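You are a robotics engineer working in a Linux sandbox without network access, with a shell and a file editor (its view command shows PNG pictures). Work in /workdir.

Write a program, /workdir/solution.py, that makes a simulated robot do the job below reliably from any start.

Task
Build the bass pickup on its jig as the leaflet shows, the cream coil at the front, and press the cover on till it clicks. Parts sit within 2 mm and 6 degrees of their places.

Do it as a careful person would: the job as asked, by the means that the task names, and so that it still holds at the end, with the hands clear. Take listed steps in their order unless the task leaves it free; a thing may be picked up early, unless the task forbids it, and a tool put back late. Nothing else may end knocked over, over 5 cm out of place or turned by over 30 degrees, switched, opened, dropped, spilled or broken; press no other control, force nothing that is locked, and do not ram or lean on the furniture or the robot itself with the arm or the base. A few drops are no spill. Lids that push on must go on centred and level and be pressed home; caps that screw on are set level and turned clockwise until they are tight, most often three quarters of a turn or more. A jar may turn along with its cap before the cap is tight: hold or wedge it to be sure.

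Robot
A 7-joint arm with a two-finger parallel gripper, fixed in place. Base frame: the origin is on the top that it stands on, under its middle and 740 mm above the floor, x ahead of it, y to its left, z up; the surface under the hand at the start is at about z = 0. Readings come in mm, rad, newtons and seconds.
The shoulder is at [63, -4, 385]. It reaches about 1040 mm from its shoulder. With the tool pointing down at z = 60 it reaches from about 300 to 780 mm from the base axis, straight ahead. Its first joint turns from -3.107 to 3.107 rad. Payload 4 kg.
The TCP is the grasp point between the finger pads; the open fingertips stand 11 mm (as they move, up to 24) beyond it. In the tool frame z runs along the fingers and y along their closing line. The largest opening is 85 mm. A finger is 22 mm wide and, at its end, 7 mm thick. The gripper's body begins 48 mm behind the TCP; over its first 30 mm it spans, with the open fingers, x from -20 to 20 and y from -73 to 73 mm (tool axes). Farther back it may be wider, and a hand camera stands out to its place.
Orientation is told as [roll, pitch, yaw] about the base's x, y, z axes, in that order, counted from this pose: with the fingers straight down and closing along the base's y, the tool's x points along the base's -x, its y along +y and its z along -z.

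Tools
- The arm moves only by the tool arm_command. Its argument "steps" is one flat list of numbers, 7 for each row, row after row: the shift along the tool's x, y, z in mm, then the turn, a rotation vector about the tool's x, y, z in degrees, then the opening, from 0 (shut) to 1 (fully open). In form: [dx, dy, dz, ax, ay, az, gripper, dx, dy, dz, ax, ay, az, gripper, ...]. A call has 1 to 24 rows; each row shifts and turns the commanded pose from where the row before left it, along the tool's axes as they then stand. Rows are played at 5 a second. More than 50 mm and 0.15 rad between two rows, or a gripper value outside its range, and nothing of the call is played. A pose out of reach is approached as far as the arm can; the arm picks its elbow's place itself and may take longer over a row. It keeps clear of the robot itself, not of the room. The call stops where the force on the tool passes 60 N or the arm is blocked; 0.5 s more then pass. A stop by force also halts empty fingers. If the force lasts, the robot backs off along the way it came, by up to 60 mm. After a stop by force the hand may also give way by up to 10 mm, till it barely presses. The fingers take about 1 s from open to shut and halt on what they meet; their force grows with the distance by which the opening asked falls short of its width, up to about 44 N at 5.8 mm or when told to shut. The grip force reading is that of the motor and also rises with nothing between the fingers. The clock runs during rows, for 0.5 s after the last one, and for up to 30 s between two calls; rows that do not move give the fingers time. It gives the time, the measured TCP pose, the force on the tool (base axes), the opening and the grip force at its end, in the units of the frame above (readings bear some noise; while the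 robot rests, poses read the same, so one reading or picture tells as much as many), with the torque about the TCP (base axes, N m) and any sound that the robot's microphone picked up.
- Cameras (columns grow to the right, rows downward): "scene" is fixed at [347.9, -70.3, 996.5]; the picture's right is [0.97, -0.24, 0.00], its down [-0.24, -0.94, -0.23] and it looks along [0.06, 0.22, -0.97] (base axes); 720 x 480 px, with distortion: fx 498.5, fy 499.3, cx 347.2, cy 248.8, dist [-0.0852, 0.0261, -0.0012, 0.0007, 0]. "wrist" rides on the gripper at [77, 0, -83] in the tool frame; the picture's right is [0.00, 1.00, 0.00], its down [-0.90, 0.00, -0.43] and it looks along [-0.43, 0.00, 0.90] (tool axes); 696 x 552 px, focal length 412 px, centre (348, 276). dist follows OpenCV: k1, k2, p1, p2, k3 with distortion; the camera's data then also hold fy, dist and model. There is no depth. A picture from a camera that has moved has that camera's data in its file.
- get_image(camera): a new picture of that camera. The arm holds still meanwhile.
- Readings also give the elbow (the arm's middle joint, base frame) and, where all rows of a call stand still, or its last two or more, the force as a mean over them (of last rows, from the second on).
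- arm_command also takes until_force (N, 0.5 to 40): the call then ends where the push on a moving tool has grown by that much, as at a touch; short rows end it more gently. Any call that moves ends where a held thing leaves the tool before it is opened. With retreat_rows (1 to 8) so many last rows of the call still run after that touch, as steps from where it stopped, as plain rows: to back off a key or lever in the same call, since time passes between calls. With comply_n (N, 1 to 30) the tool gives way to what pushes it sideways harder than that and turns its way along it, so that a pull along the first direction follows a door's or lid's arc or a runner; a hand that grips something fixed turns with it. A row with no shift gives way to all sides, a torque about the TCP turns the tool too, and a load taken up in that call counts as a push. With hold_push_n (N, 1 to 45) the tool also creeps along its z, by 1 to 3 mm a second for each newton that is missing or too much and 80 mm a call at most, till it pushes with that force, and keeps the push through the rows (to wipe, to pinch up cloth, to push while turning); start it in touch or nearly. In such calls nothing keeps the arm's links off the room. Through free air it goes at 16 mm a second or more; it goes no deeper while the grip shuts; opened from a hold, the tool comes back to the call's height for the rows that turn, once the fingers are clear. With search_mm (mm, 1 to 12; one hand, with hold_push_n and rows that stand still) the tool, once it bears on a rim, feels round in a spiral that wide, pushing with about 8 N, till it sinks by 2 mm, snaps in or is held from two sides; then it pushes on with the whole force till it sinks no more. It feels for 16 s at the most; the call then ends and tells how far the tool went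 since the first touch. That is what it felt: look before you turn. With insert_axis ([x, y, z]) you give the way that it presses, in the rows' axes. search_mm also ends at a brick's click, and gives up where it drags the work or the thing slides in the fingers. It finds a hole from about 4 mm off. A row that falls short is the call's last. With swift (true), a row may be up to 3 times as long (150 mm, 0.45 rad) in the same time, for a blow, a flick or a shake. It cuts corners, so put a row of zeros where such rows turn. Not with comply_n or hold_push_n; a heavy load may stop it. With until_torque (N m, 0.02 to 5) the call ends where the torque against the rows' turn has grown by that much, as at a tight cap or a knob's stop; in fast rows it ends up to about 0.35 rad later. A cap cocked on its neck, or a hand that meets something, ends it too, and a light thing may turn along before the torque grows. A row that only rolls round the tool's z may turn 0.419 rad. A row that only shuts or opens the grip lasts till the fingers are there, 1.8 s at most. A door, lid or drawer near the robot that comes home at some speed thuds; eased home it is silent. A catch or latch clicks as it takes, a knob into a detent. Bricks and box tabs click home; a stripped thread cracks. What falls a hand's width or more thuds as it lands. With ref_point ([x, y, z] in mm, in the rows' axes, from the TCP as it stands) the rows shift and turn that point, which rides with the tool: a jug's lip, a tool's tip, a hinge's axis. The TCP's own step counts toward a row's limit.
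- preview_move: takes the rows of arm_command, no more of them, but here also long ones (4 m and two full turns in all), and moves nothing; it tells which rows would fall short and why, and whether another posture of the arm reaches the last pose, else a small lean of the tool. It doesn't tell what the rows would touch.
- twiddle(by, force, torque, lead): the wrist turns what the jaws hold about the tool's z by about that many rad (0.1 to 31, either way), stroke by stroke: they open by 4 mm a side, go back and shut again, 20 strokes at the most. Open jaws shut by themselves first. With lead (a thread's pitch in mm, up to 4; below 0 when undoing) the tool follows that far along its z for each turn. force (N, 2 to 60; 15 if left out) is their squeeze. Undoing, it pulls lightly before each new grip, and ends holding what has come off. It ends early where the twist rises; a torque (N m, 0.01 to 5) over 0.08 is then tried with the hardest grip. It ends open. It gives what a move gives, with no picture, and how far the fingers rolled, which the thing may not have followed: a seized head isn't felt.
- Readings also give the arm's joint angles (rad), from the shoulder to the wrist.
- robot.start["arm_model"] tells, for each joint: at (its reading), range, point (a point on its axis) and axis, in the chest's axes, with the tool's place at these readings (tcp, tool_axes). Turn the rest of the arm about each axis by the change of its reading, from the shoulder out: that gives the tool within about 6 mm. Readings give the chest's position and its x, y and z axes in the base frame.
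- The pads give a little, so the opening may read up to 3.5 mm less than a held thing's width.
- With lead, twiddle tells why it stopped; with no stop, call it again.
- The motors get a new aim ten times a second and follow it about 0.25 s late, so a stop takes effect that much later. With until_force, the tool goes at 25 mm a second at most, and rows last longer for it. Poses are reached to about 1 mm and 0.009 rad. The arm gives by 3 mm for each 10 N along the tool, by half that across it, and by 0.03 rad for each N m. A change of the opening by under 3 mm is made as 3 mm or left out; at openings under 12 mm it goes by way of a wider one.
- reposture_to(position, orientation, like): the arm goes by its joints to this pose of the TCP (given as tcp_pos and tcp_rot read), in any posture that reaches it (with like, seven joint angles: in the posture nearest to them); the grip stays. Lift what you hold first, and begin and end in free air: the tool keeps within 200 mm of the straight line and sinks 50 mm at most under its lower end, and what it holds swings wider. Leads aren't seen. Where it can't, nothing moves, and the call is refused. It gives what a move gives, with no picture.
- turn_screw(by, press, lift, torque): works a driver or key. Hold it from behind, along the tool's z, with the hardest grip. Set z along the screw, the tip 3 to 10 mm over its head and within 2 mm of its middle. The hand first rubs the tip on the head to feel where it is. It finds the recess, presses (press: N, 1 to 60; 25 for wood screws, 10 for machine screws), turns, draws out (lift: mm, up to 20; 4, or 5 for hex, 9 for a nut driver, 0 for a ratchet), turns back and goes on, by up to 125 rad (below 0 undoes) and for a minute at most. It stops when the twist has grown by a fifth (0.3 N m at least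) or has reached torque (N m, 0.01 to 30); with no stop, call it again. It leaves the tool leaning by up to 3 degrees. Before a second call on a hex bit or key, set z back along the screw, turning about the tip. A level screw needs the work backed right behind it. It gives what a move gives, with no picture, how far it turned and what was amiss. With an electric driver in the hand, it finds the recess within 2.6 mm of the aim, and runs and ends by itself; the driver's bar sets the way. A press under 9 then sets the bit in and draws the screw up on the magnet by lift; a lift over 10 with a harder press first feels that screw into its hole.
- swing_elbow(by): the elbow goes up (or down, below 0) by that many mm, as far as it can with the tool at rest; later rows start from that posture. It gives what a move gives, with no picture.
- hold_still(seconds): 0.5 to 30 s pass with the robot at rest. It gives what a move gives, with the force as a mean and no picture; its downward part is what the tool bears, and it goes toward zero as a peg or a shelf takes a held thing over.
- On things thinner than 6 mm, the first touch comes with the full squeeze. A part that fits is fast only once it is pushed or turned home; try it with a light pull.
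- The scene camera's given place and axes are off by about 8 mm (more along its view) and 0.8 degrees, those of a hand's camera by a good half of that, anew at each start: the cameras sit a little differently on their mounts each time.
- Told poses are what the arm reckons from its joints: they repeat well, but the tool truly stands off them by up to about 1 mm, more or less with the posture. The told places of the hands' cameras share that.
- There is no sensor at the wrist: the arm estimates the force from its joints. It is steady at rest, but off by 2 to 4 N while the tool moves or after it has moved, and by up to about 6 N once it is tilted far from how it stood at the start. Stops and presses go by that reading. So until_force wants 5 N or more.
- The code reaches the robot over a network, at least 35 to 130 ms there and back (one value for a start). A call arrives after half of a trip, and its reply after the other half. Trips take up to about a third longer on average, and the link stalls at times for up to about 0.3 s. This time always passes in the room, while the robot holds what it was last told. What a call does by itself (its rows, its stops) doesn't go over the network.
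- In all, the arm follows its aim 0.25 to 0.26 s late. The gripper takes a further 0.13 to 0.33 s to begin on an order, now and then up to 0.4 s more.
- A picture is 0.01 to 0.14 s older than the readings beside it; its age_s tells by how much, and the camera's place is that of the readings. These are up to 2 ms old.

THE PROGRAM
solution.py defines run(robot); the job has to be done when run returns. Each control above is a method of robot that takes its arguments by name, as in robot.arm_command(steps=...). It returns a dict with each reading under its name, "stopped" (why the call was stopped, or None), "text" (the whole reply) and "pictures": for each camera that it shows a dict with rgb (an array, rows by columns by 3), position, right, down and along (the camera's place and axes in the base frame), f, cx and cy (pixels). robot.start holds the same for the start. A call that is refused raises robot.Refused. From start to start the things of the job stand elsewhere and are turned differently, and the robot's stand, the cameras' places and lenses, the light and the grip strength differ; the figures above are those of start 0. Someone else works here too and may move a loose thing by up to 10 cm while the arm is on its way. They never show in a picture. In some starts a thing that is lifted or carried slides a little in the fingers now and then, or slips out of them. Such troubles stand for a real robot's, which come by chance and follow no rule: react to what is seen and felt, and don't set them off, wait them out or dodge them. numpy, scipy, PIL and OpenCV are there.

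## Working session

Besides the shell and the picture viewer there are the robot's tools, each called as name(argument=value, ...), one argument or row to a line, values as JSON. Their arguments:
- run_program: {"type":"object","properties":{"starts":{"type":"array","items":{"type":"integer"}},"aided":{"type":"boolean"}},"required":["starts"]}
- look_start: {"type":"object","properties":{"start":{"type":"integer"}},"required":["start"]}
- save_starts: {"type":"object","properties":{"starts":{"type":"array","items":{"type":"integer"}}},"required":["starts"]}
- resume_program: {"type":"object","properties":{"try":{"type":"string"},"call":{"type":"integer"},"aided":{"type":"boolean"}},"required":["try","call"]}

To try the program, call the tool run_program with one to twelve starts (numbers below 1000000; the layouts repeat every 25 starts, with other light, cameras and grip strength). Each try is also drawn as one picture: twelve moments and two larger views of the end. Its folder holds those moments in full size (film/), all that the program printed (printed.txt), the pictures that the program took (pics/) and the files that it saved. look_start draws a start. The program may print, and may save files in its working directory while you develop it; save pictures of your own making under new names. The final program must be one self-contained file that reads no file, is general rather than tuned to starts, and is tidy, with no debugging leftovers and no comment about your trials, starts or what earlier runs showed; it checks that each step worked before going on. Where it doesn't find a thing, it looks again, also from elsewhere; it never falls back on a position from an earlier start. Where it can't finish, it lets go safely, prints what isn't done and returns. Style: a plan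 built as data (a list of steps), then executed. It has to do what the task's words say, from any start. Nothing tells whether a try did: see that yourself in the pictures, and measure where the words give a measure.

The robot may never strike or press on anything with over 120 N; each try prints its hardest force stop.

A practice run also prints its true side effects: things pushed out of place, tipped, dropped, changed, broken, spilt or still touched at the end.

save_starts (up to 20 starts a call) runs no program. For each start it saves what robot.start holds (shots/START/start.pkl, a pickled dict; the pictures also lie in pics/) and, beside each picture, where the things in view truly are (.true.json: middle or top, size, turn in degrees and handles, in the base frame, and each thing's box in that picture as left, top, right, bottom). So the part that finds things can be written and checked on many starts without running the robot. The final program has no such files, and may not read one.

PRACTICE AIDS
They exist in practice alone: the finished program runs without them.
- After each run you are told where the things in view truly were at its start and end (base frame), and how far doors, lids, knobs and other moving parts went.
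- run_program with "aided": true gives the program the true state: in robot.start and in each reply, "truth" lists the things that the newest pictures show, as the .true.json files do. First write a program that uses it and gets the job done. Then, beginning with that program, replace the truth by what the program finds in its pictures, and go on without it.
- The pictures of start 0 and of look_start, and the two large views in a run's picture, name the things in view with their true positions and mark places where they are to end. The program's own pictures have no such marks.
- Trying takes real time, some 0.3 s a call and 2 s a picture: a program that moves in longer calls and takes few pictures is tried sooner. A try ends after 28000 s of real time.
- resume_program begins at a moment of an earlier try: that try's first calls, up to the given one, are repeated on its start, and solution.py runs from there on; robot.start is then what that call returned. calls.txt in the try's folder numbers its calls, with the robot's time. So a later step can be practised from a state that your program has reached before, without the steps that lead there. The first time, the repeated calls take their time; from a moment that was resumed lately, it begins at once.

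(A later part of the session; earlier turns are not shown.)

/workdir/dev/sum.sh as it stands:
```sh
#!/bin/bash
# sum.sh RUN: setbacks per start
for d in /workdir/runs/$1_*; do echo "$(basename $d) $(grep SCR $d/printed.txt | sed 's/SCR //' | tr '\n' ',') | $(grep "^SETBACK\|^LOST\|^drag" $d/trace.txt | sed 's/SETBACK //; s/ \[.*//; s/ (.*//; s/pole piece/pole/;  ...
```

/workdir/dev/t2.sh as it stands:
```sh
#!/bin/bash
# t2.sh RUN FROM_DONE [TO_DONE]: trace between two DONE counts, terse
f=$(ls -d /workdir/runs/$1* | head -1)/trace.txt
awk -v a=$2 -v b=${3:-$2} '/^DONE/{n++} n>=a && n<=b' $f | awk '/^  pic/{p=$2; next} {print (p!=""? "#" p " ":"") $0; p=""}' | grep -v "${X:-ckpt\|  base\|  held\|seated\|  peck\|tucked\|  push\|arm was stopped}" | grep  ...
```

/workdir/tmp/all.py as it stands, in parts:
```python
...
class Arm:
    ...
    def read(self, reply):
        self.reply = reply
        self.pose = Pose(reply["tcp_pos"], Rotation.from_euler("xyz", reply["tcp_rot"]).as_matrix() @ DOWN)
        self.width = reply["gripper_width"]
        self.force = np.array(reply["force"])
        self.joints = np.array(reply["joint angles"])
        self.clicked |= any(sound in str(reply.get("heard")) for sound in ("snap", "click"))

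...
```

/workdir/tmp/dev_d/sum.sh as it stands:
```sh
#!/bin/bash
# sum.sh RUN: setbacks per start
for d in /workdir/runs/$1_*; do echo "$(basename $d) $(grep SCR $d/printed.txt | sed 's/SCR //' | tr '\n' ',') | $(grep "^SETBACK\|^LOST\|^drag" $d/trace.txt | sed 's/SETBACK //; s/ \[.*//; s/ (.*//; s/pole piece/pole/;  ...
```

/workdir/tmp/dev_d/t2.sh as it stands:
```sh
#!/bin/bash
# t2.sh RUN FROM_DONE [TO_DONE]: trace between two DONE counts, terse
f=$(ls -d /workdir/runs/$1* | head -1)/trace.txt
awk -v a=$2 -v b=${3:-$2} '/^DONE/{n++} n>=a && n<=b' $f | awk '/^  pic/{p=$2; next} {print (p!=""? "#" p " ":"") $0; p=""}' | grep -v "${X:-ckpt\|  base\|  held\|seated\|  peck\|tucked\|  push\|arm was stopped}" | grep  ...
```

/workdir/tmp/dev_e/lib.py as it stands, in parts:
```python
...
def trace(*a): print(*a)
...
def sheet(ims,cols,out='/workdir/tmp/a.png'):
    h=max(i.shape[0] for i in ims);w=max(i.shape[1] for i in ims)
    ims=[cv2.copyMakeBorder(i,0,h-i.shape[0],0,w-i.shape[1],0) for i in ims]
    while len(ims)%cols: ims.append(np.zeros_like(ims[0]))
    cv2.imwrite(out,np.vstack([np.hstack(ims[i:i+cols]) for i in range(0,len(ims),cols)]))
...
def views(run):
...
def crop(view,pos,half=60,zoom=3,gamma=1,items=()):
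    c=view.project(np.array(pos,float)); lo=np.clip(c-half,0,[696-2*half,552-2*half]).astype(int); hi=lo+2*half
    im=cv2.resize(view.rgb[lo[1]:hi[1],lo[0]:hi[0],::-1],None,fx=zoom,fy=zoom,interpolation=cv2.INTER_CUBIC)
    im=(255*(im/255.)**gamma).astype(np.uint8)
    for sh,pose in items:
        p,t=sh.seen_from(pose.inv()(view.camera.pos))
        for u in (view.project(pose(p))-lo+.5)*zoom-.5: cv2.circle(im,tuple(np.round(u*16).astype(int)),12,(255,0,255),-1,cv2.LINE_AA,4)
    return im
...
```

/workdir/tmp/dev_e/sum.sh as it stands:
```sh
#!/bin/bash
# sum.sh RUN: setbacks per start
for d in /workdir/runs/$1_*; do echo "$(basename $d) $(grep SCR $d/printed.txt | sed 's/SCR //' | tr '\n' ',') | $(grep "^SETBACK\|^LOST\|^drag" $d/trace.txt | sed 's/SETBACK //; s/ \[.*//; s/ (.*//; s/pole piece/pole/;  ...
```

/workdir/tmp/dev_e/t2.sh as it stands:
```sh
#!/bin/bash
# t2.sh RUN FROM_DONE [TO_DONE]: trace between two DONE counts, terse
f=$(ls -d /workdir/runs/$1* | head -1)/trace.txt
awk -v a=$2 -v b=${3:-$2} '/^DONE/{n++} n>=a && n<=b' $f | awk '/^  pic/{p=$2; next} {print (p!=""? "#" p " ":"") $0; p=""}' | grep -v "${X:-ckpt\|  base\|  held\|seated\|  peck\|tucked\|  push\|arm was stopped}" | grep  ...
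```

run_program(
  starts=[300,302,304,307,309,320000,511227,640045,777752,901004,123470,88896],
)

```text
start 300: the program ran to its end; ended at 542 s after 257 calls; force stops 0; side effects: none; picture: runs/067_start300/film.png
truly, at the start (base frame, mm): pickup base plate middle [604.0, 163.0, 22.0], turned 151.0 degrees; ceramic bar middle [214.0, 81.0, 5.0], turned -139.0 degrees; maple spacer middle [143.0, 305.0, 14.0], turned 8.0 degrees; cream coil middle [494.0, 333.0, 6.0], turned 1.0 degrees; maple spacer middle [133.0, 372.0, 14.0], turned 8.0 degrees; black coil middle [389.0, 322.0, 6.0], turned 36.0 degrees; pole piece middle [257.0, 321.0, 12.0], turned 22.0 degrees; pole piece middle [291.0, 153.0, 12.0], turned 144.0 degrees; pole piece middle [364.0, 389.0, 12.0], turned 21.0 degrees; pole piece middle [342.0, 94.0, 12.0], turned -95.0 degrees; pole piece middle [273.0, 106.0, 12.0], turned -124.0 degrees; pole piece middle [310.0, 387.0, 12.0], turned -11.0 degrees; pole piece middle [474.0, 385.0, 12.0], turned -45.0 degrees; pole piece middle [303.0, 313.0, 12.0], turned 65.0 degrees; pickup cover middle [518.0, 271.0, 12.0], turned -9.0 degrees; plate block middle [535.0, 157.0, 8.0], turned 31.0 degrees
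truly, at the end (base frame, mm): pickup base plate middle [320.0, 230.0, 36.0], turned -180.0 degrees; ceramic bar middle [321.0, 230.0, 34.0], turned -180.0 degrees; cream coil middle [320.0, 219.0, 45.0], turned 0.0 degrees; black coil middle [320.0, 242.0, 45.0], turned 0.0 degrees; pole piece middle [330.0, 219.0, 41.0], turned -4.0 degrees; pole piece middle [292.0, 219.0, 41.0], turned 145.0 degrees; pole piece middle [330.0, 242.0, 41.0], turned -7.0 degrees; pole piece middle [292.0, 242.0, 41.0], turned -56.0 degrees; pole piece middle [349.0, 218.0, 41.0], turned -124.0 degrees; pole piece middle [311.0, 242.0, 41.0], turned -55.0 degrees; pole piece middle [349.0, 242.0, 41.0], turned -46.0 degrees; pole piece middle [311.0, 219.0, 41.0], turned 37.0 degrees; pickup cover middle [320.0, 230.0, 41.0], turned 0.0 degrees; pole block middle [144.0, 200.0, 8.0], turned 0.0 degrees; slotted block middle [138.0, 338.0, 6.0], turned 8.0 degrees; leaflet middle [376.0, 530.0, 133.0], turned -6.0 degrees
The pickup is built.

start 302: the program ran to its end; ended at 636 s after 297 calls; force stops 0; side effects: none; picture: runs/067_start302/film.png
truly, at the start (base frame, mm): pickup base plate middle [13.0, -687.0, 18.0], turned 31.0 degrees; ceramic bar middle [101.0, -507.0, 5.0], turned 42.0 degrees; maple spacer middle [254.0, -335.0, 14.0], turned -81.0 degrees; cream coil middle [360.0, -708.0, 6.0], turned -131.0 degrees; maple spacer middle [321.0, -324.0, 14.0], turned -81.0 degrees; black coil middle [364.0, -543.0, 6.0], turned -96.0 degrees; pole piece middle [-4.0, -292.0, 12.0], turned 144.0 degrees; pole piece middle [257.0, -633.0, 12.0], turned -131.0 degrees; pole piece middle [150.0, -639.0, 12.0], turned 67.0 degrees; pole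 piece middle [308.0, -533.0, 12.0], turned -103.0 degrees; pole piece middle [162.0, -290.0, 5.0], turned -180.0 degrees; pole piece middle [389.0, -476.0, 12.0], turned -49.0 degrees; pole piece middle [318.0, -569.0, 12.0], turned -164.0 degrees; pole piece middle [155.0, -562.0, 12.0], turned 159.0 degrees; pickup cover middle [223.0, -746.0, 12.0], turned -70.0 degrees; leaflet middle [504.0, -10.0, 133.0], turned -90.0 degrees
truly, at the end (base frame, mm): pickup base plate middle [230.0, -520.0, 36.0], turned 90.0 degrees; ceramic bar middle [231.0, -521.0, 34.0], turned 90.0 degrees; maple spacer middle [209.0, -521.0, 34.0], turned -90.0 degrees; cream coil middle [219.0, -520.0, 45.0], turned -90.0 degrees; black coil middle [242.0, -520.0, 45.0], turned -90.0 degrees; pole piece middle [242.0, -529.0, 41.0], turned 179.0 degrees; pole piece middle [219.0, -549.0, 41.0], turned -122.0 degrees; pole piece middle [242.0, -491.0, 41.0], turned 86.0 degrees; pole piece middle [218.0, -492.0, 41.0], turned -96.0 degrees; pole piece middle [242.0, -548.0, 41.0], turned -102.0 degrees; pole piece middle [242.0, -511.0, 41.0], turned -55.0 degrees; pole piece middle [219.0, -530.0, 41.0], turned -160.0 degrees; pole piece middle [219.0, -511.0, 41.0], turned 171.0 degrees; pickup cover middle [230.0, -520.0, 41.0], turned -90.0 degrees; pole block middle [132.0, -376.0, 8.0], turned -97.0 degrees; slotted block middle [288.0, -329.0, 6.0], turned -81.0 degrees
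The pickup is built.

start 304: the program ran to its end; ended at 661 s after 313 calls; force stops 0; side effects: none; picture: runs/067_start304/film.png
truly, at the start (base frame, mm): pickup base plate middle [737.0, -238.0, 18.0], turned 142.0 degrees; ceramic bar middle [402.0, -340.0, 5.0], turned 7.0 degrees; maple spacer middle [545.0, -138.0, 14.0], turned -45.0 degrees; cream coil middle [857.0, -315.0, 6.0], turned -63.0 degrees; maple spacer middle [593.0, -90.0, 14.0], turned -45.0 degrees; black coil middle [767.0, -252.0, 6.0], turned -67.0 degrees; pole piece middle [441.0, -399.0, 12.0], turned 8.0 degrees; pole piece middle [513.0, -382.0, 12.0], turned 129.0 degrees; pole piece middle [591.0, -137.0, 21.0], turned 84.0 degrees; pole piece middle [655.0, -135.0, 12.0], turned -31.0 degrees; pole piece middle [658.0, -176.0, 12.0], turned 145.0 degrees; pole piece middle [515.0, -309.0, 12.0], turned -58.0 degrees; pole piece middle [526.0, -177.0, 12.0], turned -38.0 degrees; pole piece middle [579.0, -402.0, 12.0], turned -32.0 degrees; pickup cover middle [829.0, -420.0, 12.0], turned -40.0 degrees; thumb screw middle [359.0, -139.0, 20.0], turned -45.0 degrees
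truly, at the end (base frame, mm): pickup base plate middle [637.0, -311.0, 36.0], turned 135.0 degrees; ceramic bar middle [637.0, -311.0, 34.0], turned -45.0 degrees; maple spacer middle [622.0, -326.0, 34.0], turned -45.0 degrees; cream coil middle [628.0, -319.0, 45.0], turned 135.0 degrees; black coil middle [645.0, -303.0, 45.0], turned -45.0 degrees; pole piece middle [665.0, -323.0, 41.0], turned 39.0 degrees; pole piece middle [648.0, -340.0, 41.0], turned 124.0 degrees; pole piece middle [652.0, -310.0, 41.0], turned 89.0 degrees; pole piece middle [638.0, -296.0, 41.0], turned -31.0 degrees; pole piece middle [635.0, -326.0, 41.0], turned 154.0 degrees; pole piece middle [622.0, -313.0, 41.0], turned -58.0 degrees; pole piece middle [625.0, -283.0, 41.0], turned -96.0 degrees; pole piece middle [608.0, -299.0, 41.0], turned 1.0 degrees; pickup cover middle [637.0, -311.0, 41.0], turned -45.0 degrees; pole block middle [491.0, -208.0, 8.0], turned -45.0 degrees; plate block middle [725.0, -470.0, 8.0], turned -45.0 degrees
The pickup is built.

start 307: the program ran to its end; ended at 715 s after 354 calls; force stops 0; side effects: none; picture: runs/067_start307/film.png
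truly, at the start (base frame, mm): pickup base plate middle [481.0, 100.0, 10.0], turned -145.0 degrees; ceramic bar middle [249.0, 107.0, 5.0], turned 101.0 degrees; maple spacer middle [148.0, 286.0, 14.0], turned 0.0 degrees; cream coil middle [484.0, 394.0, 6.0], turned 0.0 degrees; maple spacer middle [148.0, 354.0, 14.0], turned 0.0 degrees; black coil middle [393.0, 343.0, 6.0], turned -111.0 degrees; pole piece middle [378.0, 156.0, 12.0], turned 157.0 degrees; pole piece middle [325.0, 293.0, 12.0], turned -98.0 degrees; pole piece middle [184.0, 111.0, 12.0], turned -122.0 degrees; pole piece middle [276.0, 381.0, 12.0], turned -31.0 degrees; pole piece middle [200.0, -6.0, 12.0], turned 146.0 degrees; pole piece middle [203.0, 387.0, 12.0], turned 54.0 degrees; pole piece middle [259.0, 328.0, 12.0], turned -104.0 degrees; pole piece middle [310.0, 392.0, 12.0], turned -63.0 degrees; pickup cover middle [512.0, 309.0, 12.0], turned 10.0 degrees; slotted block middle [148.0, 320.0, 6.0], turned 0.0 degrees
truly, at the end (base frame, mm): pickup base plate middle [320.0, 230.0, 36.0], turned 0.0 degrees; ceramic bar middle [320.0, 230.0, 34.0], turned 0.0 degrees; cream coil middle [320.0, 218.0, 45.0], turned 0.0 degrees; maple spacer middle [321.0, 251.0, 34.0], turned 0.0 degrees; black coil middle [320.0, 242.0, 45.0], turned 180.0 degrees; pole piece middle [311.0, 218.0, 41.0], turned 148.0 degrees; pole piece middle [292.0, 218.0, 41.0], turned -163.0 degrees; pole piece middle [311.0, 242.0, 41.0], turned -123.0 degrees; pole piece middle [349.0, 218.0, 41.0], turned -57.0 degrees; pole piece middle [348.0, 242.0, 41.0], turned 170.0 degrees; pole piece middle [330.0, 242.0, 41.0], turned 16.0 degrees; pole piece middle [330.0, 218.0, 41.0], turned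 -147.0 degrees; pole piece middle [292.0, 242.0, 41.0], turned -58.0 degrees; pickup cover middle [320.0, 230.0, 41.0], turned 0.0 degrees; pole block middle [144.0, 200.0, 8.0], turned 0.0 degrees; plate block middle [495.0, 180.0, 8.0], turned 0.0 degrees
The pickup is built.

start 309: the program ran to its end; ended at 583 s after 276 calls; force stops 0; side effects: none; picture: runs/067_start309/film.png
truly, at the start (base frame, mm): pickup base plate middle [359.0, 99.0, 10.0], turned 180.0 degrees; ceramic bar middle [317.0, 51.0, 5.0], turned 7.0 degrees; maple spacer middle [134.0, 290.0, 14.0], turned 1.0 degrees; cream coil middle [450.0, 337.0, 6.0], turned -13.0 degrees; maple spacer middle [132.0, 358.0, 14.0], turned 1.0 degrees; black coil middle [365.0, 347.0, 6.0], turned -75.0 degrees; pole piece middle [284.0, 397.0, 12.0], turned 38.0 degrees; pole piece middle [152.0, 325.0, 21.0], turned 65.0 degrees; pole piece middle [302.0, 366.0, 12.0], turned -47.0 degrees; pole piece middle [438.0, 232.0, 12.0], turned 142.0 degrees; pole piece middle [466.0, 385.0, 12.0], turned -102.0 degrees; pole piece middle [138.0, 264.0, 12.0], turned -81.0 degrees; pole piece middle [460.0, 335.0, 12.0], turned -42.0 degrees; pole piece middle [215.0, 327.0, 12.0], turned -135.0 degrees; pickup cover middle [527.0, 241.0, 12.0], turned 0.0 degrees; plate block middle [495.0, 180.0, 8.0], turned 0.0 degrees
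truly, at the end (base frame, mm): pickup base plate middle [320.0, 230.0, 36.0], turned 0.0 degrees; ceramic bar middle [321.0, 231.0, 34.0], turned 0.0 degrees; maple spacer middle [321.0, 209.0, 34.0], turned 0.0 degrees; cream coil middle [321.0, 219.0, 45.0], turned 0.0 degrees; black coil middle [320.0, 242.0, 45.0], turned -180.0 degrees; pole piece middle [349.0, 219.0, 41.0], turned 10.0 degrees; pole piece middle [311.0, 242.0, 41.0], turned 15.0 degrees; pole piece middle [311.0, 219.0, 41.0], turned -67.0 degrees; pole piece middle [292.0, 219.0, 41.0], turned 144.0 degrees; pole piece middle [330.0, 242.0, 41.0], turned -122.0 degrees; pole piece middle [292.0, 242.0, 41.0], turned -102.0 degrees; pole piece middle [349.0, 242.0, 41.0], turned -52.0 degrees; pole piece middle [330.0, 219.0, 41.0], turned -156.0 degrees; pickup cover middle [320.0, 230.0, 41.0], turned 0.0 degrees; pole block middle [144.0, 200.0, 8.0], turned 0.0 degrees; plate block middle [495.0, 180.0, 8.0], turned 0.0 degrees
The pickup is built.

start 320000: the program ran to its end; ended at 536 s after 257 calls; force stops 0; side effects: none; picture: runs/067_start320000/film.png
truly, at the start (base frame, mm): pickup base plate middle [604.0, 163.0, 22.0], turned 151.0 degrees; ceramic bar middle [214.0, 81.0, 5.0], turned -139.0 degrees; maple spacer middle [143.0, 305.0, 14.0], turned 8.0 degrees; cream coil middle [494.0, 333.0, 6.0], turned 1.0 degrees; maple spacer middle [133.0, 372.0, 14.0], turned 8.0 degrees; black coil middle [389.0, 322.0, 6.0], turned 36.0 degrees; pole piece middle [257.0, 321.0, 12.0], turned 22.0 degrees; pole piece middle [291.0, 153.0, 12.0], turned 144.0 degrees; pole piece middle [364.0, 389.0, 12.0], turned 21.0 degrees; pole piece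 middle [342.0, 94.0, 12.0], turned -95.0 degrees; pole piece middle [273.0, 106.0, 12.0], turned -124.0 degrees; pole piece middle [310.0, 387.0, 12.0], turned -11.0 degrees; pole piece middle [474.0, 385.0, 12.0], turned -45.0 degrees; pole piece middle [303.0, 313.0, 12.0], turned 65.0 degrees; pickup cover middle [518.0, 271.0, 12.0], turned -9.0 degrees; plate block middle [535.0, 157.0, 8.0], turned 31.0 degrees
truly, at the end (base frame, mm): pickup base plate middle [320.0, 230.0, 36.0], turned -180.0 degrees; ceramic bar middle [321.0, 230.0, 34.0], turned -180.0 degrees; cream coil middle [320.0, 218.0, 45.0], turned 0.0 degrees; black coil middle [320.0, 242.0, 45.0], turned 0.0 degrees; pole piece middle [330.0, 219.0, 41.0], turned -10.0 degrees; pole piece middle [292.0, 219.0, 41.0], turned 148.0 degrees; pole piece middle [330.0, 242.0, 41.0], turned -12.0 degrees; pole piece middle [292.0, 242.0, 41.0], turned -57.0 degrees; pole piece middle [349.0, 218.0, 41.0], turned -115.0 degrees; pole piece middle [311.0, 242.0, 41.0], turned -54.0 degrees; pole piece middle [349.0, 242.0, 41.0], turned -44.0 degrees; pole piece middle [311.0, 219.0, 41.0], turned 35.0 degrees; pickup cover middle [320.0, 230.0, 41.0], turned 0.0 degrees; pole block middle [144.0, 200.0, 8.0], turned 0.0 degrees; slotted block middle [138.0, 338.0, 6.0], turned 8.0 degrees; plate block middle [535.0, 158.0, 8.0], turned 31.0 degrees
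The pickup is built.

start 511227: the program ran to its end; ended at 608 s after 288 calls; force stops 0; side effects: none; picture: runs/067_start511227/film.png
truly, at the start (base frame, mm): pickup base plate middle [13.0, -687.0, 18.0], turned 31.0 degrees; ceramic bar middle [101.0, -507.0, 5.0], turned 42.0 degrees; maple spacer middle [254.0, -335.0, 14.0], turned -81.0 degrees; cream coil middle [360.0, -708.0, 6.0], turned -131.0 degrees; maple spacer middle [321.0, -324.0, 14.0], turned -81.0 degrees; black coil middle [364.0, -543.0, 6.0], turned -97.0 degrees; pole piece middle [-4.0, -292.0, 12.0], turned 144.0 degrees; pole piece middle [256.0, -633.0, 12.0], turned -131.0 degrees; pole piece middle [149.0, -639.0, 12.0], turned 67.0 degrees; pole piece middle [308.0, -533.0, 12.0], turned -103.0 degrees; pole piece middle [162.0, -291.0, 5.0], turned -180.0 degrees; pole piece middle [389.0, -476.0, 12.0], turned -49.0 degrees; pole piece middle [318.0, -569.0, 12.0], turned -164.0 degrees; pole piece middle [155.0, -562.0, 12.0], turned 159.0 degrees; pickup cover middle [222.0, -746.0, 12.0], turned -70.0 degrees; plate block middle [77.0, -637.0, 8.0], turned -72.0 degrees
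truly, at the end (base frame, mm): pickup base plate middle [230.0, -520.0, 36.0], turned 90.0 degrees; ceramic bar middle [230.0, -520.0, 34.0], turned 90.0 degrees; maple spacer middle [209.0, -521.0, 34.0], turned -90.0 degrees; cream coil middle [218.0, -520.0, 45.0], turned -90.0 degrees; maple spacer middle [251.0, -521.0, 34.0], turned -90.0 degrees; black coil middle [241.0, -520.0, 45.0], turned -90.0 degrees; pole piece middle [242.0, -529.0, 41.0], turned -169.0 degrees; pole piece middle [218.0, -549.0, 41.0], turned -114.0 degrees; pole piece middle [241.0, -491.0, 41.0], turned 83.0 degrees; pole piece middle [218.0, -491.0, 41.0], turned -98.0 degrees; pole piece middle [241.0, -548.0, 41.0], turned -142.0 degrees; pole piece middle [241.0, -510.0, 41.0], turned -50.0 degrees; pole piece middle [218.0, -529.0, 41.0], turned -162.0 degrees; pole piece middle [218.0, -511.0, 41.0], turned 169.0 degrees; pickup cover middle [230.0, -520.0, 41.0], turned -90.0 degrees; pole block middle [132.0, -376.0, 8.0], turned -97.0 degrees
The pickup is built.

start 640045: the program ran to its end; ended at 529 s after 263 calls; force stops 0; side effects: none; picture: runs/067_start640045/film.png
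truly, at the start (base frame, mm): pickup base plate middle [87.0, -468.0, 10.0], turned -102.0 degrees; ceramic bar middle [352.0, -431.0, 5.0], turned 168.0 degrees; maple spacer middle [264.0, -327.0, 14.0], turned -92.0 degrees; cream coil middle [396.0, -708.0, 6.0], turned -114.0 degrees; maple spacer middle [332.0, -330.0, 14.0], turned -92.0 degrees; black coil middle [319.0, -579.0, 6.0], turned 92.0 degrees; pole piece middle [19.0, -283.0, 12.0], turned 166.0 degrees; pole piece middle [388.0, -314.0, 12.0], turned 78.0 degrees; pole piece middle [393.0, -514.0, 12.0], turned -158.0 degrees; pole piece middle [96.0, -338.0, 12.0], turned -121.0 degrees; pole piece middle [471.0, -318.0, 12.0], turned -42.0 degrees; pole piece middle [304.0, -623.0, 12.0], turned 65.0 degrees; pole piece middle [390.0, -555.0, 12.0], turned 57.0 degrees; pole piece middle [63.0, -657.0, 12.0], turned 177.0 degrees; pickup cover middle [305.0, -728.0, 12.0], turned -88.0 degrees; pole block middle [200.0, -344.0, 8.0], turned -90.0 degrees
truly, at the end (base frame, mm): pickup base plate middle [231.0, -520.0, 36.0], turned -90.0 degrees; ceramic bar middle [230.0, -519.0, 34.0], turned 90.0 degrees; cream coil middle [219.0, -519.0, 45.0], turned -90.0 degrees; black coil middle [242.0, -519.0, 45.0], turned 89.0 degrees; pole piece middle [242.0, -548.0, 41.0], turned -169.0 degrees; pole piece middle [242.0, -510.0, 41.0], turned 56.0 degrees; pole piece middle [219.0, -510.0, 41.0], turned -163.0 degrees; pole piece middle [242.0, -491.0, 41.0], turned -93.0 degrees; pole piece middle [242.0, -529.0, 41.0], turned -26.0 degrees; pole piece middle [219.0, -491.0, 41.0], turned 79.0 degrees; pole piece middle [219.0, -529.0, 41.0], turned 62.0 degrees; pole piece middle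 [219.0, -548.0, 41.0], turned -159.0 degrees; pickup cover middle [231.0, -520.0, 41.0], turned -90.0 degrees; pole block middle [200.0, -344.0, 8.0], turned -90.0 degrees; slotted block middle [298.0, -328.0, 6.0], turned -92.0 degrees; plate block middle [180.0, -695.0, 8.0], turned -90.0 degrees
The pickup is built.

start 777752: the program ran to its end; ended at 718 s after 364 calls; force stops 0; side effects: none; picture: runs/067_start777752/film.png
truly, at the start (base frame, mm): pickup base plate middle [13.0, -687.0, 18.0], turned 31.0 degrees; ceramic bar middle [101.0, -507.0, 5.0], turned 42.0 degrees; maple spacer middle [254.0, -335.0, 14.0], turned -81.0 degrees; cream coil middle [360.0, -708.0, 6.0], turned -131.0 degrees; maple spacer middle [321.0, -324.0, 14.0], turned -81.0 degrees; black coil middle [364.0, -543.0, 6.0], turned -96.0 degrees; pole piece middle [-4.0, -292.0, 12.0], turned 144.0 degrees; pole piece middle [257.0, -633.0, 12.0], turned -131.0 degrees; pole piece middle [150.0, -639.0, 12.0], turned 67.0 degrees; pole piece middle [308.0, -533.0, 12.0], turned -103.0 degrees; pole piece middle [162.0, -290.0, 5.0], turned -180.0 degrees; pole piece middle [389.0, -476.0, 12.0], turned -49.0 degrees; pole piece middle [318.0, -569.0, 12.0], turned -164.0 degrees; pole piece middle [155.0, -562.0, 12.0], turned 159.0 degrees; pickup cover middle [223.0, -746.0, 12.0], turned -70.0 degrees
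truly, at the end (base frame, mm): pickup base plate middle [230.0, -520.0, 36.0], turned 90.0 degrees; ceramic bar middle [230.0, -521.0, 34.0], turned 90.0 degrees; cream coil middle [218.0, -520.0, 45.0], turned -90.0 degrees; black coil middle [242.0, -520.0, 45.0], turned -90.0 degrees; pole piece middle [242.0, -530.0, 41.0], turned 168.0 degrees; pole piece middle [219.0, -549.0, 41.0], turned -120.0 degrees; pole piece middle [242.0, -492.0, 41.0], turned 85.0 degrees; pole piece middle [218.0, -492.0, 41.0], turned -92.0 degrees; pole piece middle [242.0, -549.0, 41.0], turned 166.0 degrees; pole piece middle [242.0, -511.0, 41.0], turned -50.0 degrees; pole piece middle [218.0, -530.0, 41.0], turned -146.0 degrees; pole piece middle [219.0, -511.0, 41.0], turned 172.0 degrees; pickup cover middle [230.0, -520.0, 41.0], turned -90.0 degrees; pole block middle [132.0, -376.0, 8.0], turned -97.0 degrees; slotted block middle [288.0, -329.0, 6.0], turned -81.0 degrees; plate block middle [77.0, -637.0, 8.0], turned -72.0 degrees
The pickup is built.

start 901004: the program ran to its end; ended at 617 s after 290 calls; force stops 0; side effects: none; picture: runs/067_start901004/film.png
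truly, at the start (base frame, mm): pickup base plate middle [737.0, -238.0, 18.0], turned 142.0 degrees; ceramic bar middle [402.0, -340.0, 5.0], turned 7.0 degrees; maple spacer middle [545.0, -138.0, 14.0], turned -45.0 degrees; cream coil middle [857.0, -315.0, 6.0], turned -63.0 degrees; maple spacer middle [593.0, -90.0, 14.0], turned -45.0 degrees; black coil middle [767.0, -252.0, 6.0], turned -67.0 degrees; pole piece middle [441.0, -399.0, 12.0], turned 8.0 degrees; pole piece middle [513.0, -382.0, 12.0], turned 129.0 degrees; pole piece middle [591.0, -137.0, 21.0], turned 84.0 degrees; pole piece middle [655.0, -135.0, 12.0], turned -31.0 degrees; pole piece middle [658.0, -176.0, 12.0], turned 145.0 degrees; pole piece middle [515.0, -309.0, 12.0], turned -58.0 degrees; pole piece middle [526.0, -177.0, 12.0], turned -38.0 degrees; pole piece middle [579.0, -402.0, 12.0], turned -32.0 degrees; pickup cover middle [829.0, -420.0, 12.0], turned -40.0 degrees; pole block middle [491.0, -208.0, 8.0], turned -45.0 degrees
truly, at the end (base frame, mm): pickup base plate middle [636.0, -311.0, 36.0], turned 135.0 degrees; ceramic bar middle [636.0, -312.0, 34.0], turned -45.0 degrees; cream coil middle [628.0, -319.0, 45.0], turned 135.0 degrees; black coil middle [644.0, -303.0, 45.0], turned -45.0 degrees; pole piece middle [665.0, -323.0, 41.0], turned 37.0 degrees; pole piece middle [648.0, -340.0, 41.0], turned 148.0 degrees; pole piece middle [651.0, -310.0, 41.0], turned 87.0 degrees; pole piece middle [638.0, -297.0, 41.0], turned -33.0 degrees; pole piece middle [634.0, -326.0, 41.0], turned 158.0 degrees; pole piece middle [621.0, -312.0, 41.0], turned -54.0 degrees; pole piece middle [624.0, -283.0, 41.0], turned -101.0 degrees; pole piece middle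 [608.0, -299.0, 41.0], turned -4.0 degrees; pickup cover middle [636.0, -311.0, 41.0], turned -45.0 degrees; pole block middle [491.0, -208.0, 8.0], turned -45.0 degrees; plate block middle [725.0, -470.0, 8.0], turned -45.0 degrees; slotted block middle [569.0, -114.0, 6.0], turned -45.0 degrees
The pickup is built.

start 123470: the program ran to its end; ended at 517 s after 247 calls; force stops 0; side effects: none; picture: runs/067_start123470/film.png
truly, at the start (base frame, mm): pickup base plate middle [87.0, -468.0, 10.0], turned -102.0 degrees; ceramic bar middle [352.0, -431.0, 5.0], turned 168.0 degrees; maple spacer middle [264.0, -327.0, 14.0], turned -92.0 degrees; cream coil middle [396.0, -708.0, 6.0], turned -114.0 degrees; maple spacer middle [332.0, -330.0, 14.0], turned -92.0 degrees; black coil middle [319.0, -579.0, 6.0], turned 92.0 degrees; pole piece middle [19.0, -283.0, 12.0], turned 166.0 degrees; pole piece middle [388.0, -314.0, 12.0], turned 78.0 degrees; pole piece middle [393.0, -514.0, 12.0], turned -158.0 degrees; pole piece middle [96.0, -338.0, 12.0], turned -121.0 degrees; pole piece middle [471.0, -318.0, 12.0], turned -42.0 degrees; pole piece middle [304.0, -623.0, 12.0], turned 65.0 degrees; pole piece middle [390.0, -555.0, 12.0], turned 57.0 degrees; pole piece middle [63.0, -657.0, 12.0], turned 177.0 degrees; pickup cover middle [305.0, -728.0, 12.0], turned -88.0 degrees; pole block middle [200.0, -344.0, 8.0], turned -90.0 degrees
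truly, at the end (base frame, mm): pickup base plate middle [231.0, -520.0, 36.0], turned -90.0 degrees; ceramic bar middle [230.0, -521.0, 34.0], turned 90.0 degrees; cream coil middle [219.0, -520.0, 45.0], turned -90.0 degrees; maple spacer middle [251.0, -521.0, 34.0], turned -90.0 degrees; black coil middle [242.0, -520.0, 45.0], turned 90.0 degrees; pole piece middle [242.0, -549.0, 41.0], turned -169.0 degrees; pole piece middle [242.0, -511.0, 41.0], turned 69.0 degrees; pole piece middle [219.0, -510.0, 41.0], turned -166.0 degrees; pole piece middle [242.0, -492.0, 41.0], turned -95.0 degrees; pole piece middle [242.0, -530.0, 41.0], turned -25.0 degrees; pole piece middle [219.0, -492.0, 41.0], turned 75.0 degrees; pole piece middle [219.0, -529.0, 41.0], turned 69.0 degrees; pole piece middle [219.0, -548.0, 41.0], turned -154.0 degrees; pickup cover middle [231.0, -520.0, 41.0], turned -90.0 degrees; pole block middle [200.0, -344.0, 8.0], turned -90.0 degrees; slotted block middle [298.0, -328.0, 6.0], turned -92.0 degrees
The pickup is built.

start 88896: the program ran to its end; ended at 521 s after 258 calls; force stops 0; side effects: none; picture: runs/067_start88896/film.png
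truly, at the start (base frame, mm): pickup base plate middle [344.0, 501.0, 21.0], turned 20.0 degrees; ceramic bar middle [133.0, 641.0, 5.0], turned -166.0 degrees; maple spacer middle [-23.0, 382.0, 14.0], turned 46.0 degrees; cream coil middle [248.0, 667.0, 6.0], turned 140.0 degrees; maple spacer middle [-72.0, 429.0, 14.0], turned 46.0 degrees; black coil middle [45.0, 516.0, 6.0], turned 58.0 degrees; pole piece middle [222.0, 380.0, 12.0], turned 132.0 degrees; pole piece middle [191.0, 266.0, 12.0], turned 92.0 degrees; pole piece middle [24.0, 444.0, 12.0], turned 132.0 degrees; pole piece middle [45.0, 580.0, 12.0], turned 75.0 degrees; pole piece middle [185.0, 402.0, 12.0], turned -61.0 degrees; pole piece middle [85.0, 225.0, 12.0], turned -100.0 degrees; pole piece middle [225.0, 326.0, 12.0], turned -94.0 degrees; pole piece middle [-17.0, 338.0, 12.0], turned 33.0 degrees; pickup cover middle [191.0, 588.0, 12.0], turned -145.0 degrees; plate block middle [299.0, 523.0, 8.0], turned 10.0 degrees
truly, at the end (base frame, mm): pickup base plate middle [134.0, 460.0, 36.0], turned 45.0 degrees; ceramic bar middle [135.0, 460.0, 34.0], turned -135.0 degrees; maple spacer middle [149.0, 446.0, 34.0], turned 45.0 degrees; cream coil middle [142.0, 452.0, 45.0], turned 45.0 degrees; black coil middle [126.0, 468.0, 45.0], turned 45.0 degrees; pole piece middle [149.0, 459.0, 41.0], turned 126.0 degrees; pole piece middle [133.0, 475.0, 41.0], turned 109.0 degrees; pole piece middle [136.0, 445.0, 41.0], turned 80.0 degrees; pole piece middle [163.0, 472.0, 41.0], turned 65.0 degrees; pole piece middle [122.0, 432.0, 41.0], turned -44.0 degrees; pole piece middle [146.0, 488.0, 41.0], turned -113.0 degrees; pole piece middle [106.0, 448.0, 41.0], turned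 -77.0 degrees; pole piece middle [120.0, 461.0, 41.0], turned -30.0 degrees; pickup cover middle [134.0, 460.0, 41.0], turned -135.0 degrees; plate block middle [299.0, 523.0, 8.0], turned 10.0 degrees; pole block middle [31.0, 314.0, 8.0], turned 45.0 degrees
The pickup is built.
```

```bash
cd /workdir; W=500 dev/sum.sh 067; grep -h "^scene" runs/067*/trace.txt | cut -c19-24 | tr '\n' ' '
```

```text
067_start123470  | 
067_start300  | 
067_start302  | fingers missed bar;bar is not where it was;
067_start304  | arm was stopped on its way;LOST cream coil;
067_start307  | cream coil does not go in;spacer has left its channel;
067_start309  | 
067_start320000  | 
067_start511227  | fingers missed lying pole;
067_start640045  | arm was stopped on its way;LOST pole;
067_start777752  | fingers missed lying pole;lying pole is not where it was;fingers missed lying pole;lying pole is not where it was;fingers missed lying pole;lying pole is not where it was;
067_start88896  | 
067_start901004  | fingers missed cream coil;cream coil is not where it was;
(0.740 (0.808 (0.579 (0.727 (0.786 (0.533 (0.844 (0.619 (0.759 (0.628 (0.712 (0.692 
```

```bash
cd /workdir; S='\(pole\|.*block\|cover\|tray\)' W=170 dev/t2.sh 067_start777752 13 13; echo ======; S='\(pole\|.*block\|cover\|tray\)' W=170 dev/t2.sh 067_start511227 13 13;  echo ======; X=ckpt S='\(pole\|.*block\|cover\|tray\)' W=150 dev/t2.sh 067_start307 2 4
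```

```text
DONE pole into hole 3 of the black coil 477.2 call 230
#61 again lying pole [((0.5), '(160.5 -291.2 0 | 0 0 88.9)', )]
take lying pole tool (160.4 -294.0 26.5 | 0 -16.0 88.9) 9.5 22 F
 shut (0.3 0 -0.3 | 0 0.1 0.1) 9.3 35.7
aside (50.0 -400.3 0.1 | 0 0 -91.4)
 down [0.1 0.3 0.15] [-1.4 -1.9 1.3]
#63 again lying pole [((0.4), '(53.0 -408.2 0.1 | 0 0 71.0)', ), ((0.4), '(52.2 -394.2 0.1 | 0 0 86.9)', )]
take lying pole tool (48.5 -421.5 26.6 | 0 -35.0 71.0) 9.5 22 F
 shut (0 0 1.3 | 0 0.2 0.2) 0 26.0
 miss (0 0 1.3 | 0 0.2 0.2) 0.0
!! the fingers missed the lying pole
#64 again lying pole []
!! the lying pole is not where it was
 stock lying pole 0.5 (52.8 -397.7 0 | 0 0 -81.6)
#69 again lying pole [((0.4), '(57.0 -406.2 0 | 0 0 80.3)', ), ((0.4), '(52.3 -391.6 0.1 | 0 0 99.0)', )]
take lying pole tool (54.6 -420.0 26.6 | 0 -35.0 80.3) 9.5 22 F
 shut (-0.3 0.4 0.7 | -0.1 0.2 0.2) 0 25.5
 miss (-0.3 0.4 0.7 | -0.1 0.2 0.2) 0.0
!! the fingers missed the lying pole
#70 again lying pole [((0.2), '(65.0 -414.0 0 | 0 0 122.3)', )]
!! the lying pole is not where it was
 stock lying pole 0.5 (58.1 -394.6 0 | 0 0 -76.6)
#75 again lying pole [((0.4), '(61.0 -403.0 0 | 0 0 82.6)', ), ((0.4), '(53.8 -389.2 0 | 0 0 114.5)', )]
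take lying pole tool (59.3 -416.9 26.6 | 0 -35.0 82.6) 9.5 22 F
 shut (0 -0.6 1.0 | 0.1 0.1 0) 0 25.7
 miss (0 -0.6 1.0 | 0.1 0.1 0) 0.0
!! the fingers missed the lying pole
#76 again lying pole [((0.2), '(68.7 -410.9 0 | 0 0 120.8)', )]
!! the lying pole is not where it was
 stock lying pole 0.5 (61.5 -391.4 0 | 0 0 -68.0)
#93 again lying pole [((0.4), '(56.4 -385.9 0 | 0 0 118.6)', ), ((0.3), '(65.2 -400.1 0 | 0 0 93.2)', )]
take lying pole tool (63.1 -398.2 26.5 | 0 -35.0 118.6) 9.5 22 F
 shut (-0.2 -0.1 0.4 | 0 0 -0.2) 9.6 35.7
aside (50.0 -420.3 0.1 | 0 0 -1.3)
 down [ 0.5 -0.1 -0.2 ] [ 0.6 -2.7 1. ]
#95 again pole [((0.7), '(49.2 -420.8 0.1 | 0 0 0)', ), ((0.4), '(49.9 -430.0 0.1 | 0 0 0)', )]
take pole tool (49.2 -420.8 37.5 | 0 0 90.0) 9.5 22 T
 shut (-0.2 0 -0.3 | 0 0.1 -0.2) 9.3 35.7
======
DONE pole into hole 3 of the black coil 486.9 call 230
#61 again lying pole [((0.4), '(163.9 -287.7 -0.1 | 0 0 89.7)', )]
take lying pole tool (163.9 -290.5 26.4 | 0 -16.0 89.7) 9.5 22 F
 shut (-0.3 0.2 -0.3 | 0 0.2 -0.1) 9.7 41.6
aside (49.4 -419.6 -0.6 | 0 0 -91.4)
 down [0 -0.5 0.69] [ 0.4 -0.1 0.6]
#63 again lying pole [((0.4), '(51.1 -428.7 -0.6 | 0 0 71.0)', ), ((0.3), '(49.8 -415.7 -0.6 | 0 0 99.1)', )]
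take lying pole tool (46.5 -442.0 25.9 | 0 -35.0 71.0) 9.5 22 F
 shut (0.5 0.3 1.9 | 0.2 -0.1 0) 0 32.0
 miss (0.5 0.3 1.9 | 0.2 -0.1 0) 0.0
!! the fingers missed the lying pole
#64 again lying pole [((0.6), '(52.7 -418.0 -0.6 | 0 0 96.0)', )]
take lying pole tool (54.2 -432.0 25.9 | 0 -35.0 96.0) 9.5 22 F
 shut (0.2 0.2 0 | -0.2 -0.1 -0.1) 9.1 42.2
aside (49.4 -439.6 -0.6 | 0 0 -1.3)
 down [-0.1 0 -0.31] [1.1 0.5 0.8]
#66 again pole [((0.7), '(49.2 -439.6 -0.6 | 0 0 0)', ), ((0.3), '(48.9 -450.2 -0.6 | 0 0 0)', )]
take pole tool (49.2 -439.6 36.8 | 0 0 90.0) 9.5 22 T
 shut (-0.1 0.2 0.2 | 0.2 0 0) 9.1 41.8
======
DONE ceramic bar into the middle channel 177.6 call 81
#28 again spacer [((0.9), '(147.3 285.9 8.6 | 0 0 0)', ), ((0.8), '(147.3 285.9 8.6 | 0 0 0)', )]
take spacer tool (174.0 285.9 39.1 | 0 -16.0 -179.9) 4.9 12.5 T
 shut (-0.5 0.2 0 | 0.1 -0.1 0) 5.0 32.4
#29 held (-1.6 0.1 -1.2 | 0 0.9 0) 0.74
 base [ 0.4 0 0.21] (0.1 0.2 0.2 | 0 0 0.2) 0.52
 tucked [ 0.8 -0.2 0.11] [-0.6 -1.7 10.3]
#30 base [ 0.2 -0. -0.12] (0.2 -0.2 0 | 0 0 0.1) 0.78
 seated (0.2 0 1.4 | 0 -2.3 0) 0.7 [0.3 0 3.13]
#31 base [ 0 0 -0.02] (0 0 0 | 0 0 0.1) 0.69
 seated (0.2 -0.4 -1.6 | 0 -0.7 -0.1) 0.8 [0.2 0.5 2.17]
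 base [ 0 0 -0.02] (0 0 0 | 0 0 0.1) 0.69
DONE spacer into the front channel 211.4 call 96
#32 again spacer [((0.9), '(147.7 353.8 8.8 | 0 0 0)', ), ((0.8), '(147.7 353.8 8.8 | 0 0 0)', )]
take spacer tool (157.1 353.7 38.5 | 0 -8.0 179.9) 4.9 12.5 T
 shut (-0.1 0.1 0.4 | -0.1 0.1 0) 5.0 32.5
#33 held (-0.2 0 -0.2 | 0 0 0) 0.74
 base [-0.2 0 0.17] (-0.3 -0.2 0.3 | 0 0 0.1) 0.58
 tucked [ 0.8 0.9 -0.53] [0.9 2. 5.9]
#34 base [ 0.2 0 -0.12] (0.4 0.1 0 | 0 0 -0.1) 0.67
 seated (0.6 0.1 -0.3 | 0.1 0.2 0) 0.8 [0.6 0.1 0.46]
 base [ 0.2 0 -0.12] (0.4 0.1 0 | 0 0 -0.1) 0.67
DONE spacer into the back channel 241.0 call 109
#35 again cream coil [((0.9), '(483.6 394.2 0.2 | 0 0 0.2)', ), ((0.3), '(474.2 394.2 0.2 | 0 0 0.2)', )]
take cream coil tool (483.6 394.2 26.5 | 0 0 -179.7) 22.6 35 T
 shut (-0.1 0 0.1 | 0 0.1 0) 22.4 33.7
#36 held (0.9 0 -0.1 | 0 0 0.1) 0.84
 base [ 0.1 0 -0.19] (0.2 0.4 -0.1 | 0 0 0.1) 0.58
 peck (0, 0) [0.5 0.1 3.18] [ 1.8 -0.5 0.9]
 peck (-0.7, 0) [-0.6 -0.1 2.38] [1. 0.3 2.7]
 peck (0.7, 0) [0.3 0.1 2.08] [ 0.1 -0.3 3.6]
 peck (0, 0.6) [0.5 0.5 2.38] [1.3 0.5 4. ]
 peck (0, -0.6) [ 0.2 -0.3 2.38] [1.7 0. 3.7]
 peck (-1.4, 0) [-1.3 0.3 1.98] [1.6 1.3 1.6]
 peck (1.4, 0) [0.5 0.1 2.48] [-0.6 0.4 1.9]
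 peck (-0.8, 0.7) [-0.3 0.6 1.98] [ 0.2 -0.2 3.5]
 peck (-0.8, -0.7) [-0.3 -0.2 2.08] [ 0.3 -0.3 3.2]
 peck (0.8, 0.7) [0.3 0.5 2.48] [-0.4 -0.3 4.2]
 peck (0.8, -0.7) [0.4 0.3 2.28] [0.1 1.8 3. ]
 peck (-2.2, 0) [-1.4 0.3 2.18] [0.3 0. 3.1]
 peck (2.2, 0) [ 0.6 -0.3 2.48] [-2.2 1.9 3.3]
!! the cream coil does not go in
#37 held (0 0 -0.2 | 0 -1.0 0) 0.82
aside (459.9 89.9 0 | 0 0 12.6)
 down [ 1.0 0.3 -0.16] [0.2 0.3 2.3]
 stock cream coil 1.0 (460.9 90.3 0 | 0 0 12.6)
 stock black coil 0.7 (392.8 342.8 0 | 0 0 69.1)
#43 base [ 0.1 -0.2 0. ] (0.4 -0.6 0.1 | 0 0 0.1) 0.74
 seated (-0.2 0 -0.6 | 0 0 0) 0.8 [0.2 0 0.72]
 base [ 0.1 -0.2 0. ] (0.4 -0.6 0.1 | 0 0 0.1) 0.74
 base [ 0.1 -0.2 0. ] (0.4 -0.6 0.1 | 0 0 0.1) 0.74
 seated (0.2 0 1.0 | 0 -2.6 0) 0.7 [0.3 0 2.87]
 base [0 0 0.06] (0.2 0 0 | 0 0 0.1) 0.65
 seated (0 0.1 2.7 | 0 -5.2 0) 0.6 [0.2 0.2 6.43]
 base [ 0.1 -0.2 0. ] (0.4 -0.6 0.1 | 0 0 0.1) 0.74
 seated (0.5 0.1 -0.4 | 0 -0.1 0) 0.7 [0.5 0.2 0.56]
 base [ 0.1 -0.2 0. ] (0.4 -0.6 0.1 | 0 0 0.1) 0.74
 base [ 0.1 -0.2 0. ] (0.4 -0.6 0.1 | 0 0 0.1) 0.74
!! the spacer has left its channel
 stock cream coil 1.0 (460.9 90.3 0 | 0 0 12.6)
 stock black coil 0.7 (393.0 342.9 0.3 | 0 0 69.0)
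 stock spacer 0.7 (324.0 209.0 30.1 | -0.9 -2.5 0)
#49 base [-0.1 0 0.06] (0.1 -0.2 0.2 | 0 0 0.2) 0.70
 seated (-0.2 0 -0.6 | 0 0 0) 0.8 [0.2 0 0.62]
 base [-0.1 0 0.06] (0.1 -0.2 0.2 | 0 0 0.2) 0.70
 base [-0.1 0 0.06] (0.1 -0.2 0.2 | 0 0 0.2) 0.70
 seated (0.5 0.1 -0.3 | 0 0 0) 0.8 [0.5 0.1 0.42]
 base [-0.1 0 0.06] (0.1 -0.2 0.2 | 0 0 0.2) 0.70
#50 again spacer [((0.6), '(323.9 208.6 30.1 | -0.9 -2.5 0)', )]
take spacer tool (331.9 209.1 60.2 | 0.9 -5.5 179.9) 4.9 12.5 T
 shut (-0.2 0.1 0.9 | 0.2 -0.1 0) 5.3 32.4
#51 held (0 -0.1 0.5 | 0 0.2 0) 0.81
 base [0.0 0 0.24] (0.1 0.1 0.3 | 0 0 0) 0.59
 tucked [ 0.8 -0.6 -0.31] [-0.1 -1.8 7.7]
#52 base [0.1 0.1 0.04] (0.3 -0.3 0.1 | 0 0 0) 0.75
 seated (0.5 0 -0.3 | 0 0 0) 0.8 [0.5 0 0.34]
 base [0.1 0.1 0.04] (0.3 -0.3 0.1 | 0 0 0) 0.75
```

```bash
cd /workdir; cat > tmp/st.py <<'E'
import glob,re
n=0
for f in sorted(glob.glob('runs/0[456]*/trace.txt')):
    if int(f[5:8])<45: continue
    L=[l.rstrip() for l in open(f)]
    i=0
    for k,l in enumerate(L):
        if l.startswith('  tucked'):
            seg=[]
            for m in L[k+1:k+14]:
                if m.startswith(('DONE','SETBACK')): seg.append(m); break
                if m.startswith('  seated'): seg.append(m)
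            n+=1
            if len(seg)>2 or (seg and not seg[-1].startswith('DONE')):
                later=[m[8:45] for m in L[k+8:] if m.startswith('SETBACK') and ('left its' in m or 'coil does not' in m)]
                print(f[5:18],l[9:30],' || '.join(re.sub(r' +',' ',s)[:75] for s in seg),later[:1])
print(n)
E
python tmp/st.py | cut -c1-260; cat > tmp/v.py <<'E'
exec(open('/workdir/dev/lib.py').read())
V,L=views('067_start777752')
ims=[]
for k,p in ((61,(160.5,-291.2,4.7)),(63,(52.8,-397.7,4.7)),(69,(52.8,-397.7,4.7)),(75,(58.1,-394.6,4.7)),(93,(61.5,-391.4,4.7)),(66,(52.8,-397.7,4.7))):
    ims.append(crop(V[k],p,half=60,zoom=3,gamma=.8))
sheet(ims,3)
E
python tmp/v.py; grep -n "def find_again" -A32 dev/find.py; grep -n "LYING" dev/shapes.py dev/find.py dev/grasp.py
```

```text
049_start334/ [1.46 0.84 5.28] [ 0. SETBACK the spacer does not go in []
049_start334/ [ 1.04 -0.36  4.01] [ SETBACK the spacer does not go in []
059_start265/ [ 0.24 -0.42  4.17] [ SETBACK the bar does not go in []
060_start271/ [0.3  1.03 2.4 ] [-2. SETBACK the bar does not go in []
067_start307/ [ 0.85 -0.21  0.11] [  seated (0.28 -0.00 1.47 | -0.05 -2.35 0.05) 0.77 [0.31 0.04 3.13] ||  seated (0.21 -0.49 -1.62 | 0.08 -0.77 -0.14) 0.87 [0.22 0.58 2.17] || DONE spacer into the front channel 211.4 call 96 ['the cream coil does not go in']
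281
203:def find_again(thing, view, hue, others):
204-    """The thing as a close picture shows it at or near the place where it was, or None."""
205-    def plausible(seen):
206-        return np.linalg.norm(seen.pose.pos - thing.pose.pos) < 12 and tint_fits(seen, [view], hue, others)
207-
208-    askew = thing.shape is PLATE or thing.pose.tilt > 0.03
209-    seen = []
210-    if askew or thing.shape in (FLAT_SPACER, LEANING_SPACER):
211-        nearby = best_fit(thing.shape, along(thing.pose), [view], AS_BEFORE, others, doubt=0.01 if askew else 0.04)
212-        seen.append(Thing(thing.kind, *nearby))
213-    if not askew:
214-        chart = Chart([view], flat(*thing.pose.pos[:2]), 66, 66, 0.8)
215-        seen += seek_level(thing.kind, chart, others, plausible, (thing.pose.pos[2],), AS_BEFORE)
216-    trace('again', thing.kind.name, [(round(s.score, 2), pp(s.pose), plausible(s)) for s in sorted(seen, key=lambda s: -s.score)[:2]])  #dbg
217-    good = [one for one in seen if one.score > thing.kind.least and plausible(one)]
218-    return max(good, key=lambda one: one.score, default=None)
dev/shapes.py:49:LYING_POLE = Shape([moved(ring(0, 0, 22.15, 4.75, side=0.5, pitch=1.0), LAID_POLE[s]) for s in SIDES],
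dev/find.py:39:    Kind("lying pole piece", LYING_POLE, STEEL, count=8, heights=ANY_REST, least=0.42, part="pole piece"),
dev/find.py:119:    if shape is LYING_POLE:
```

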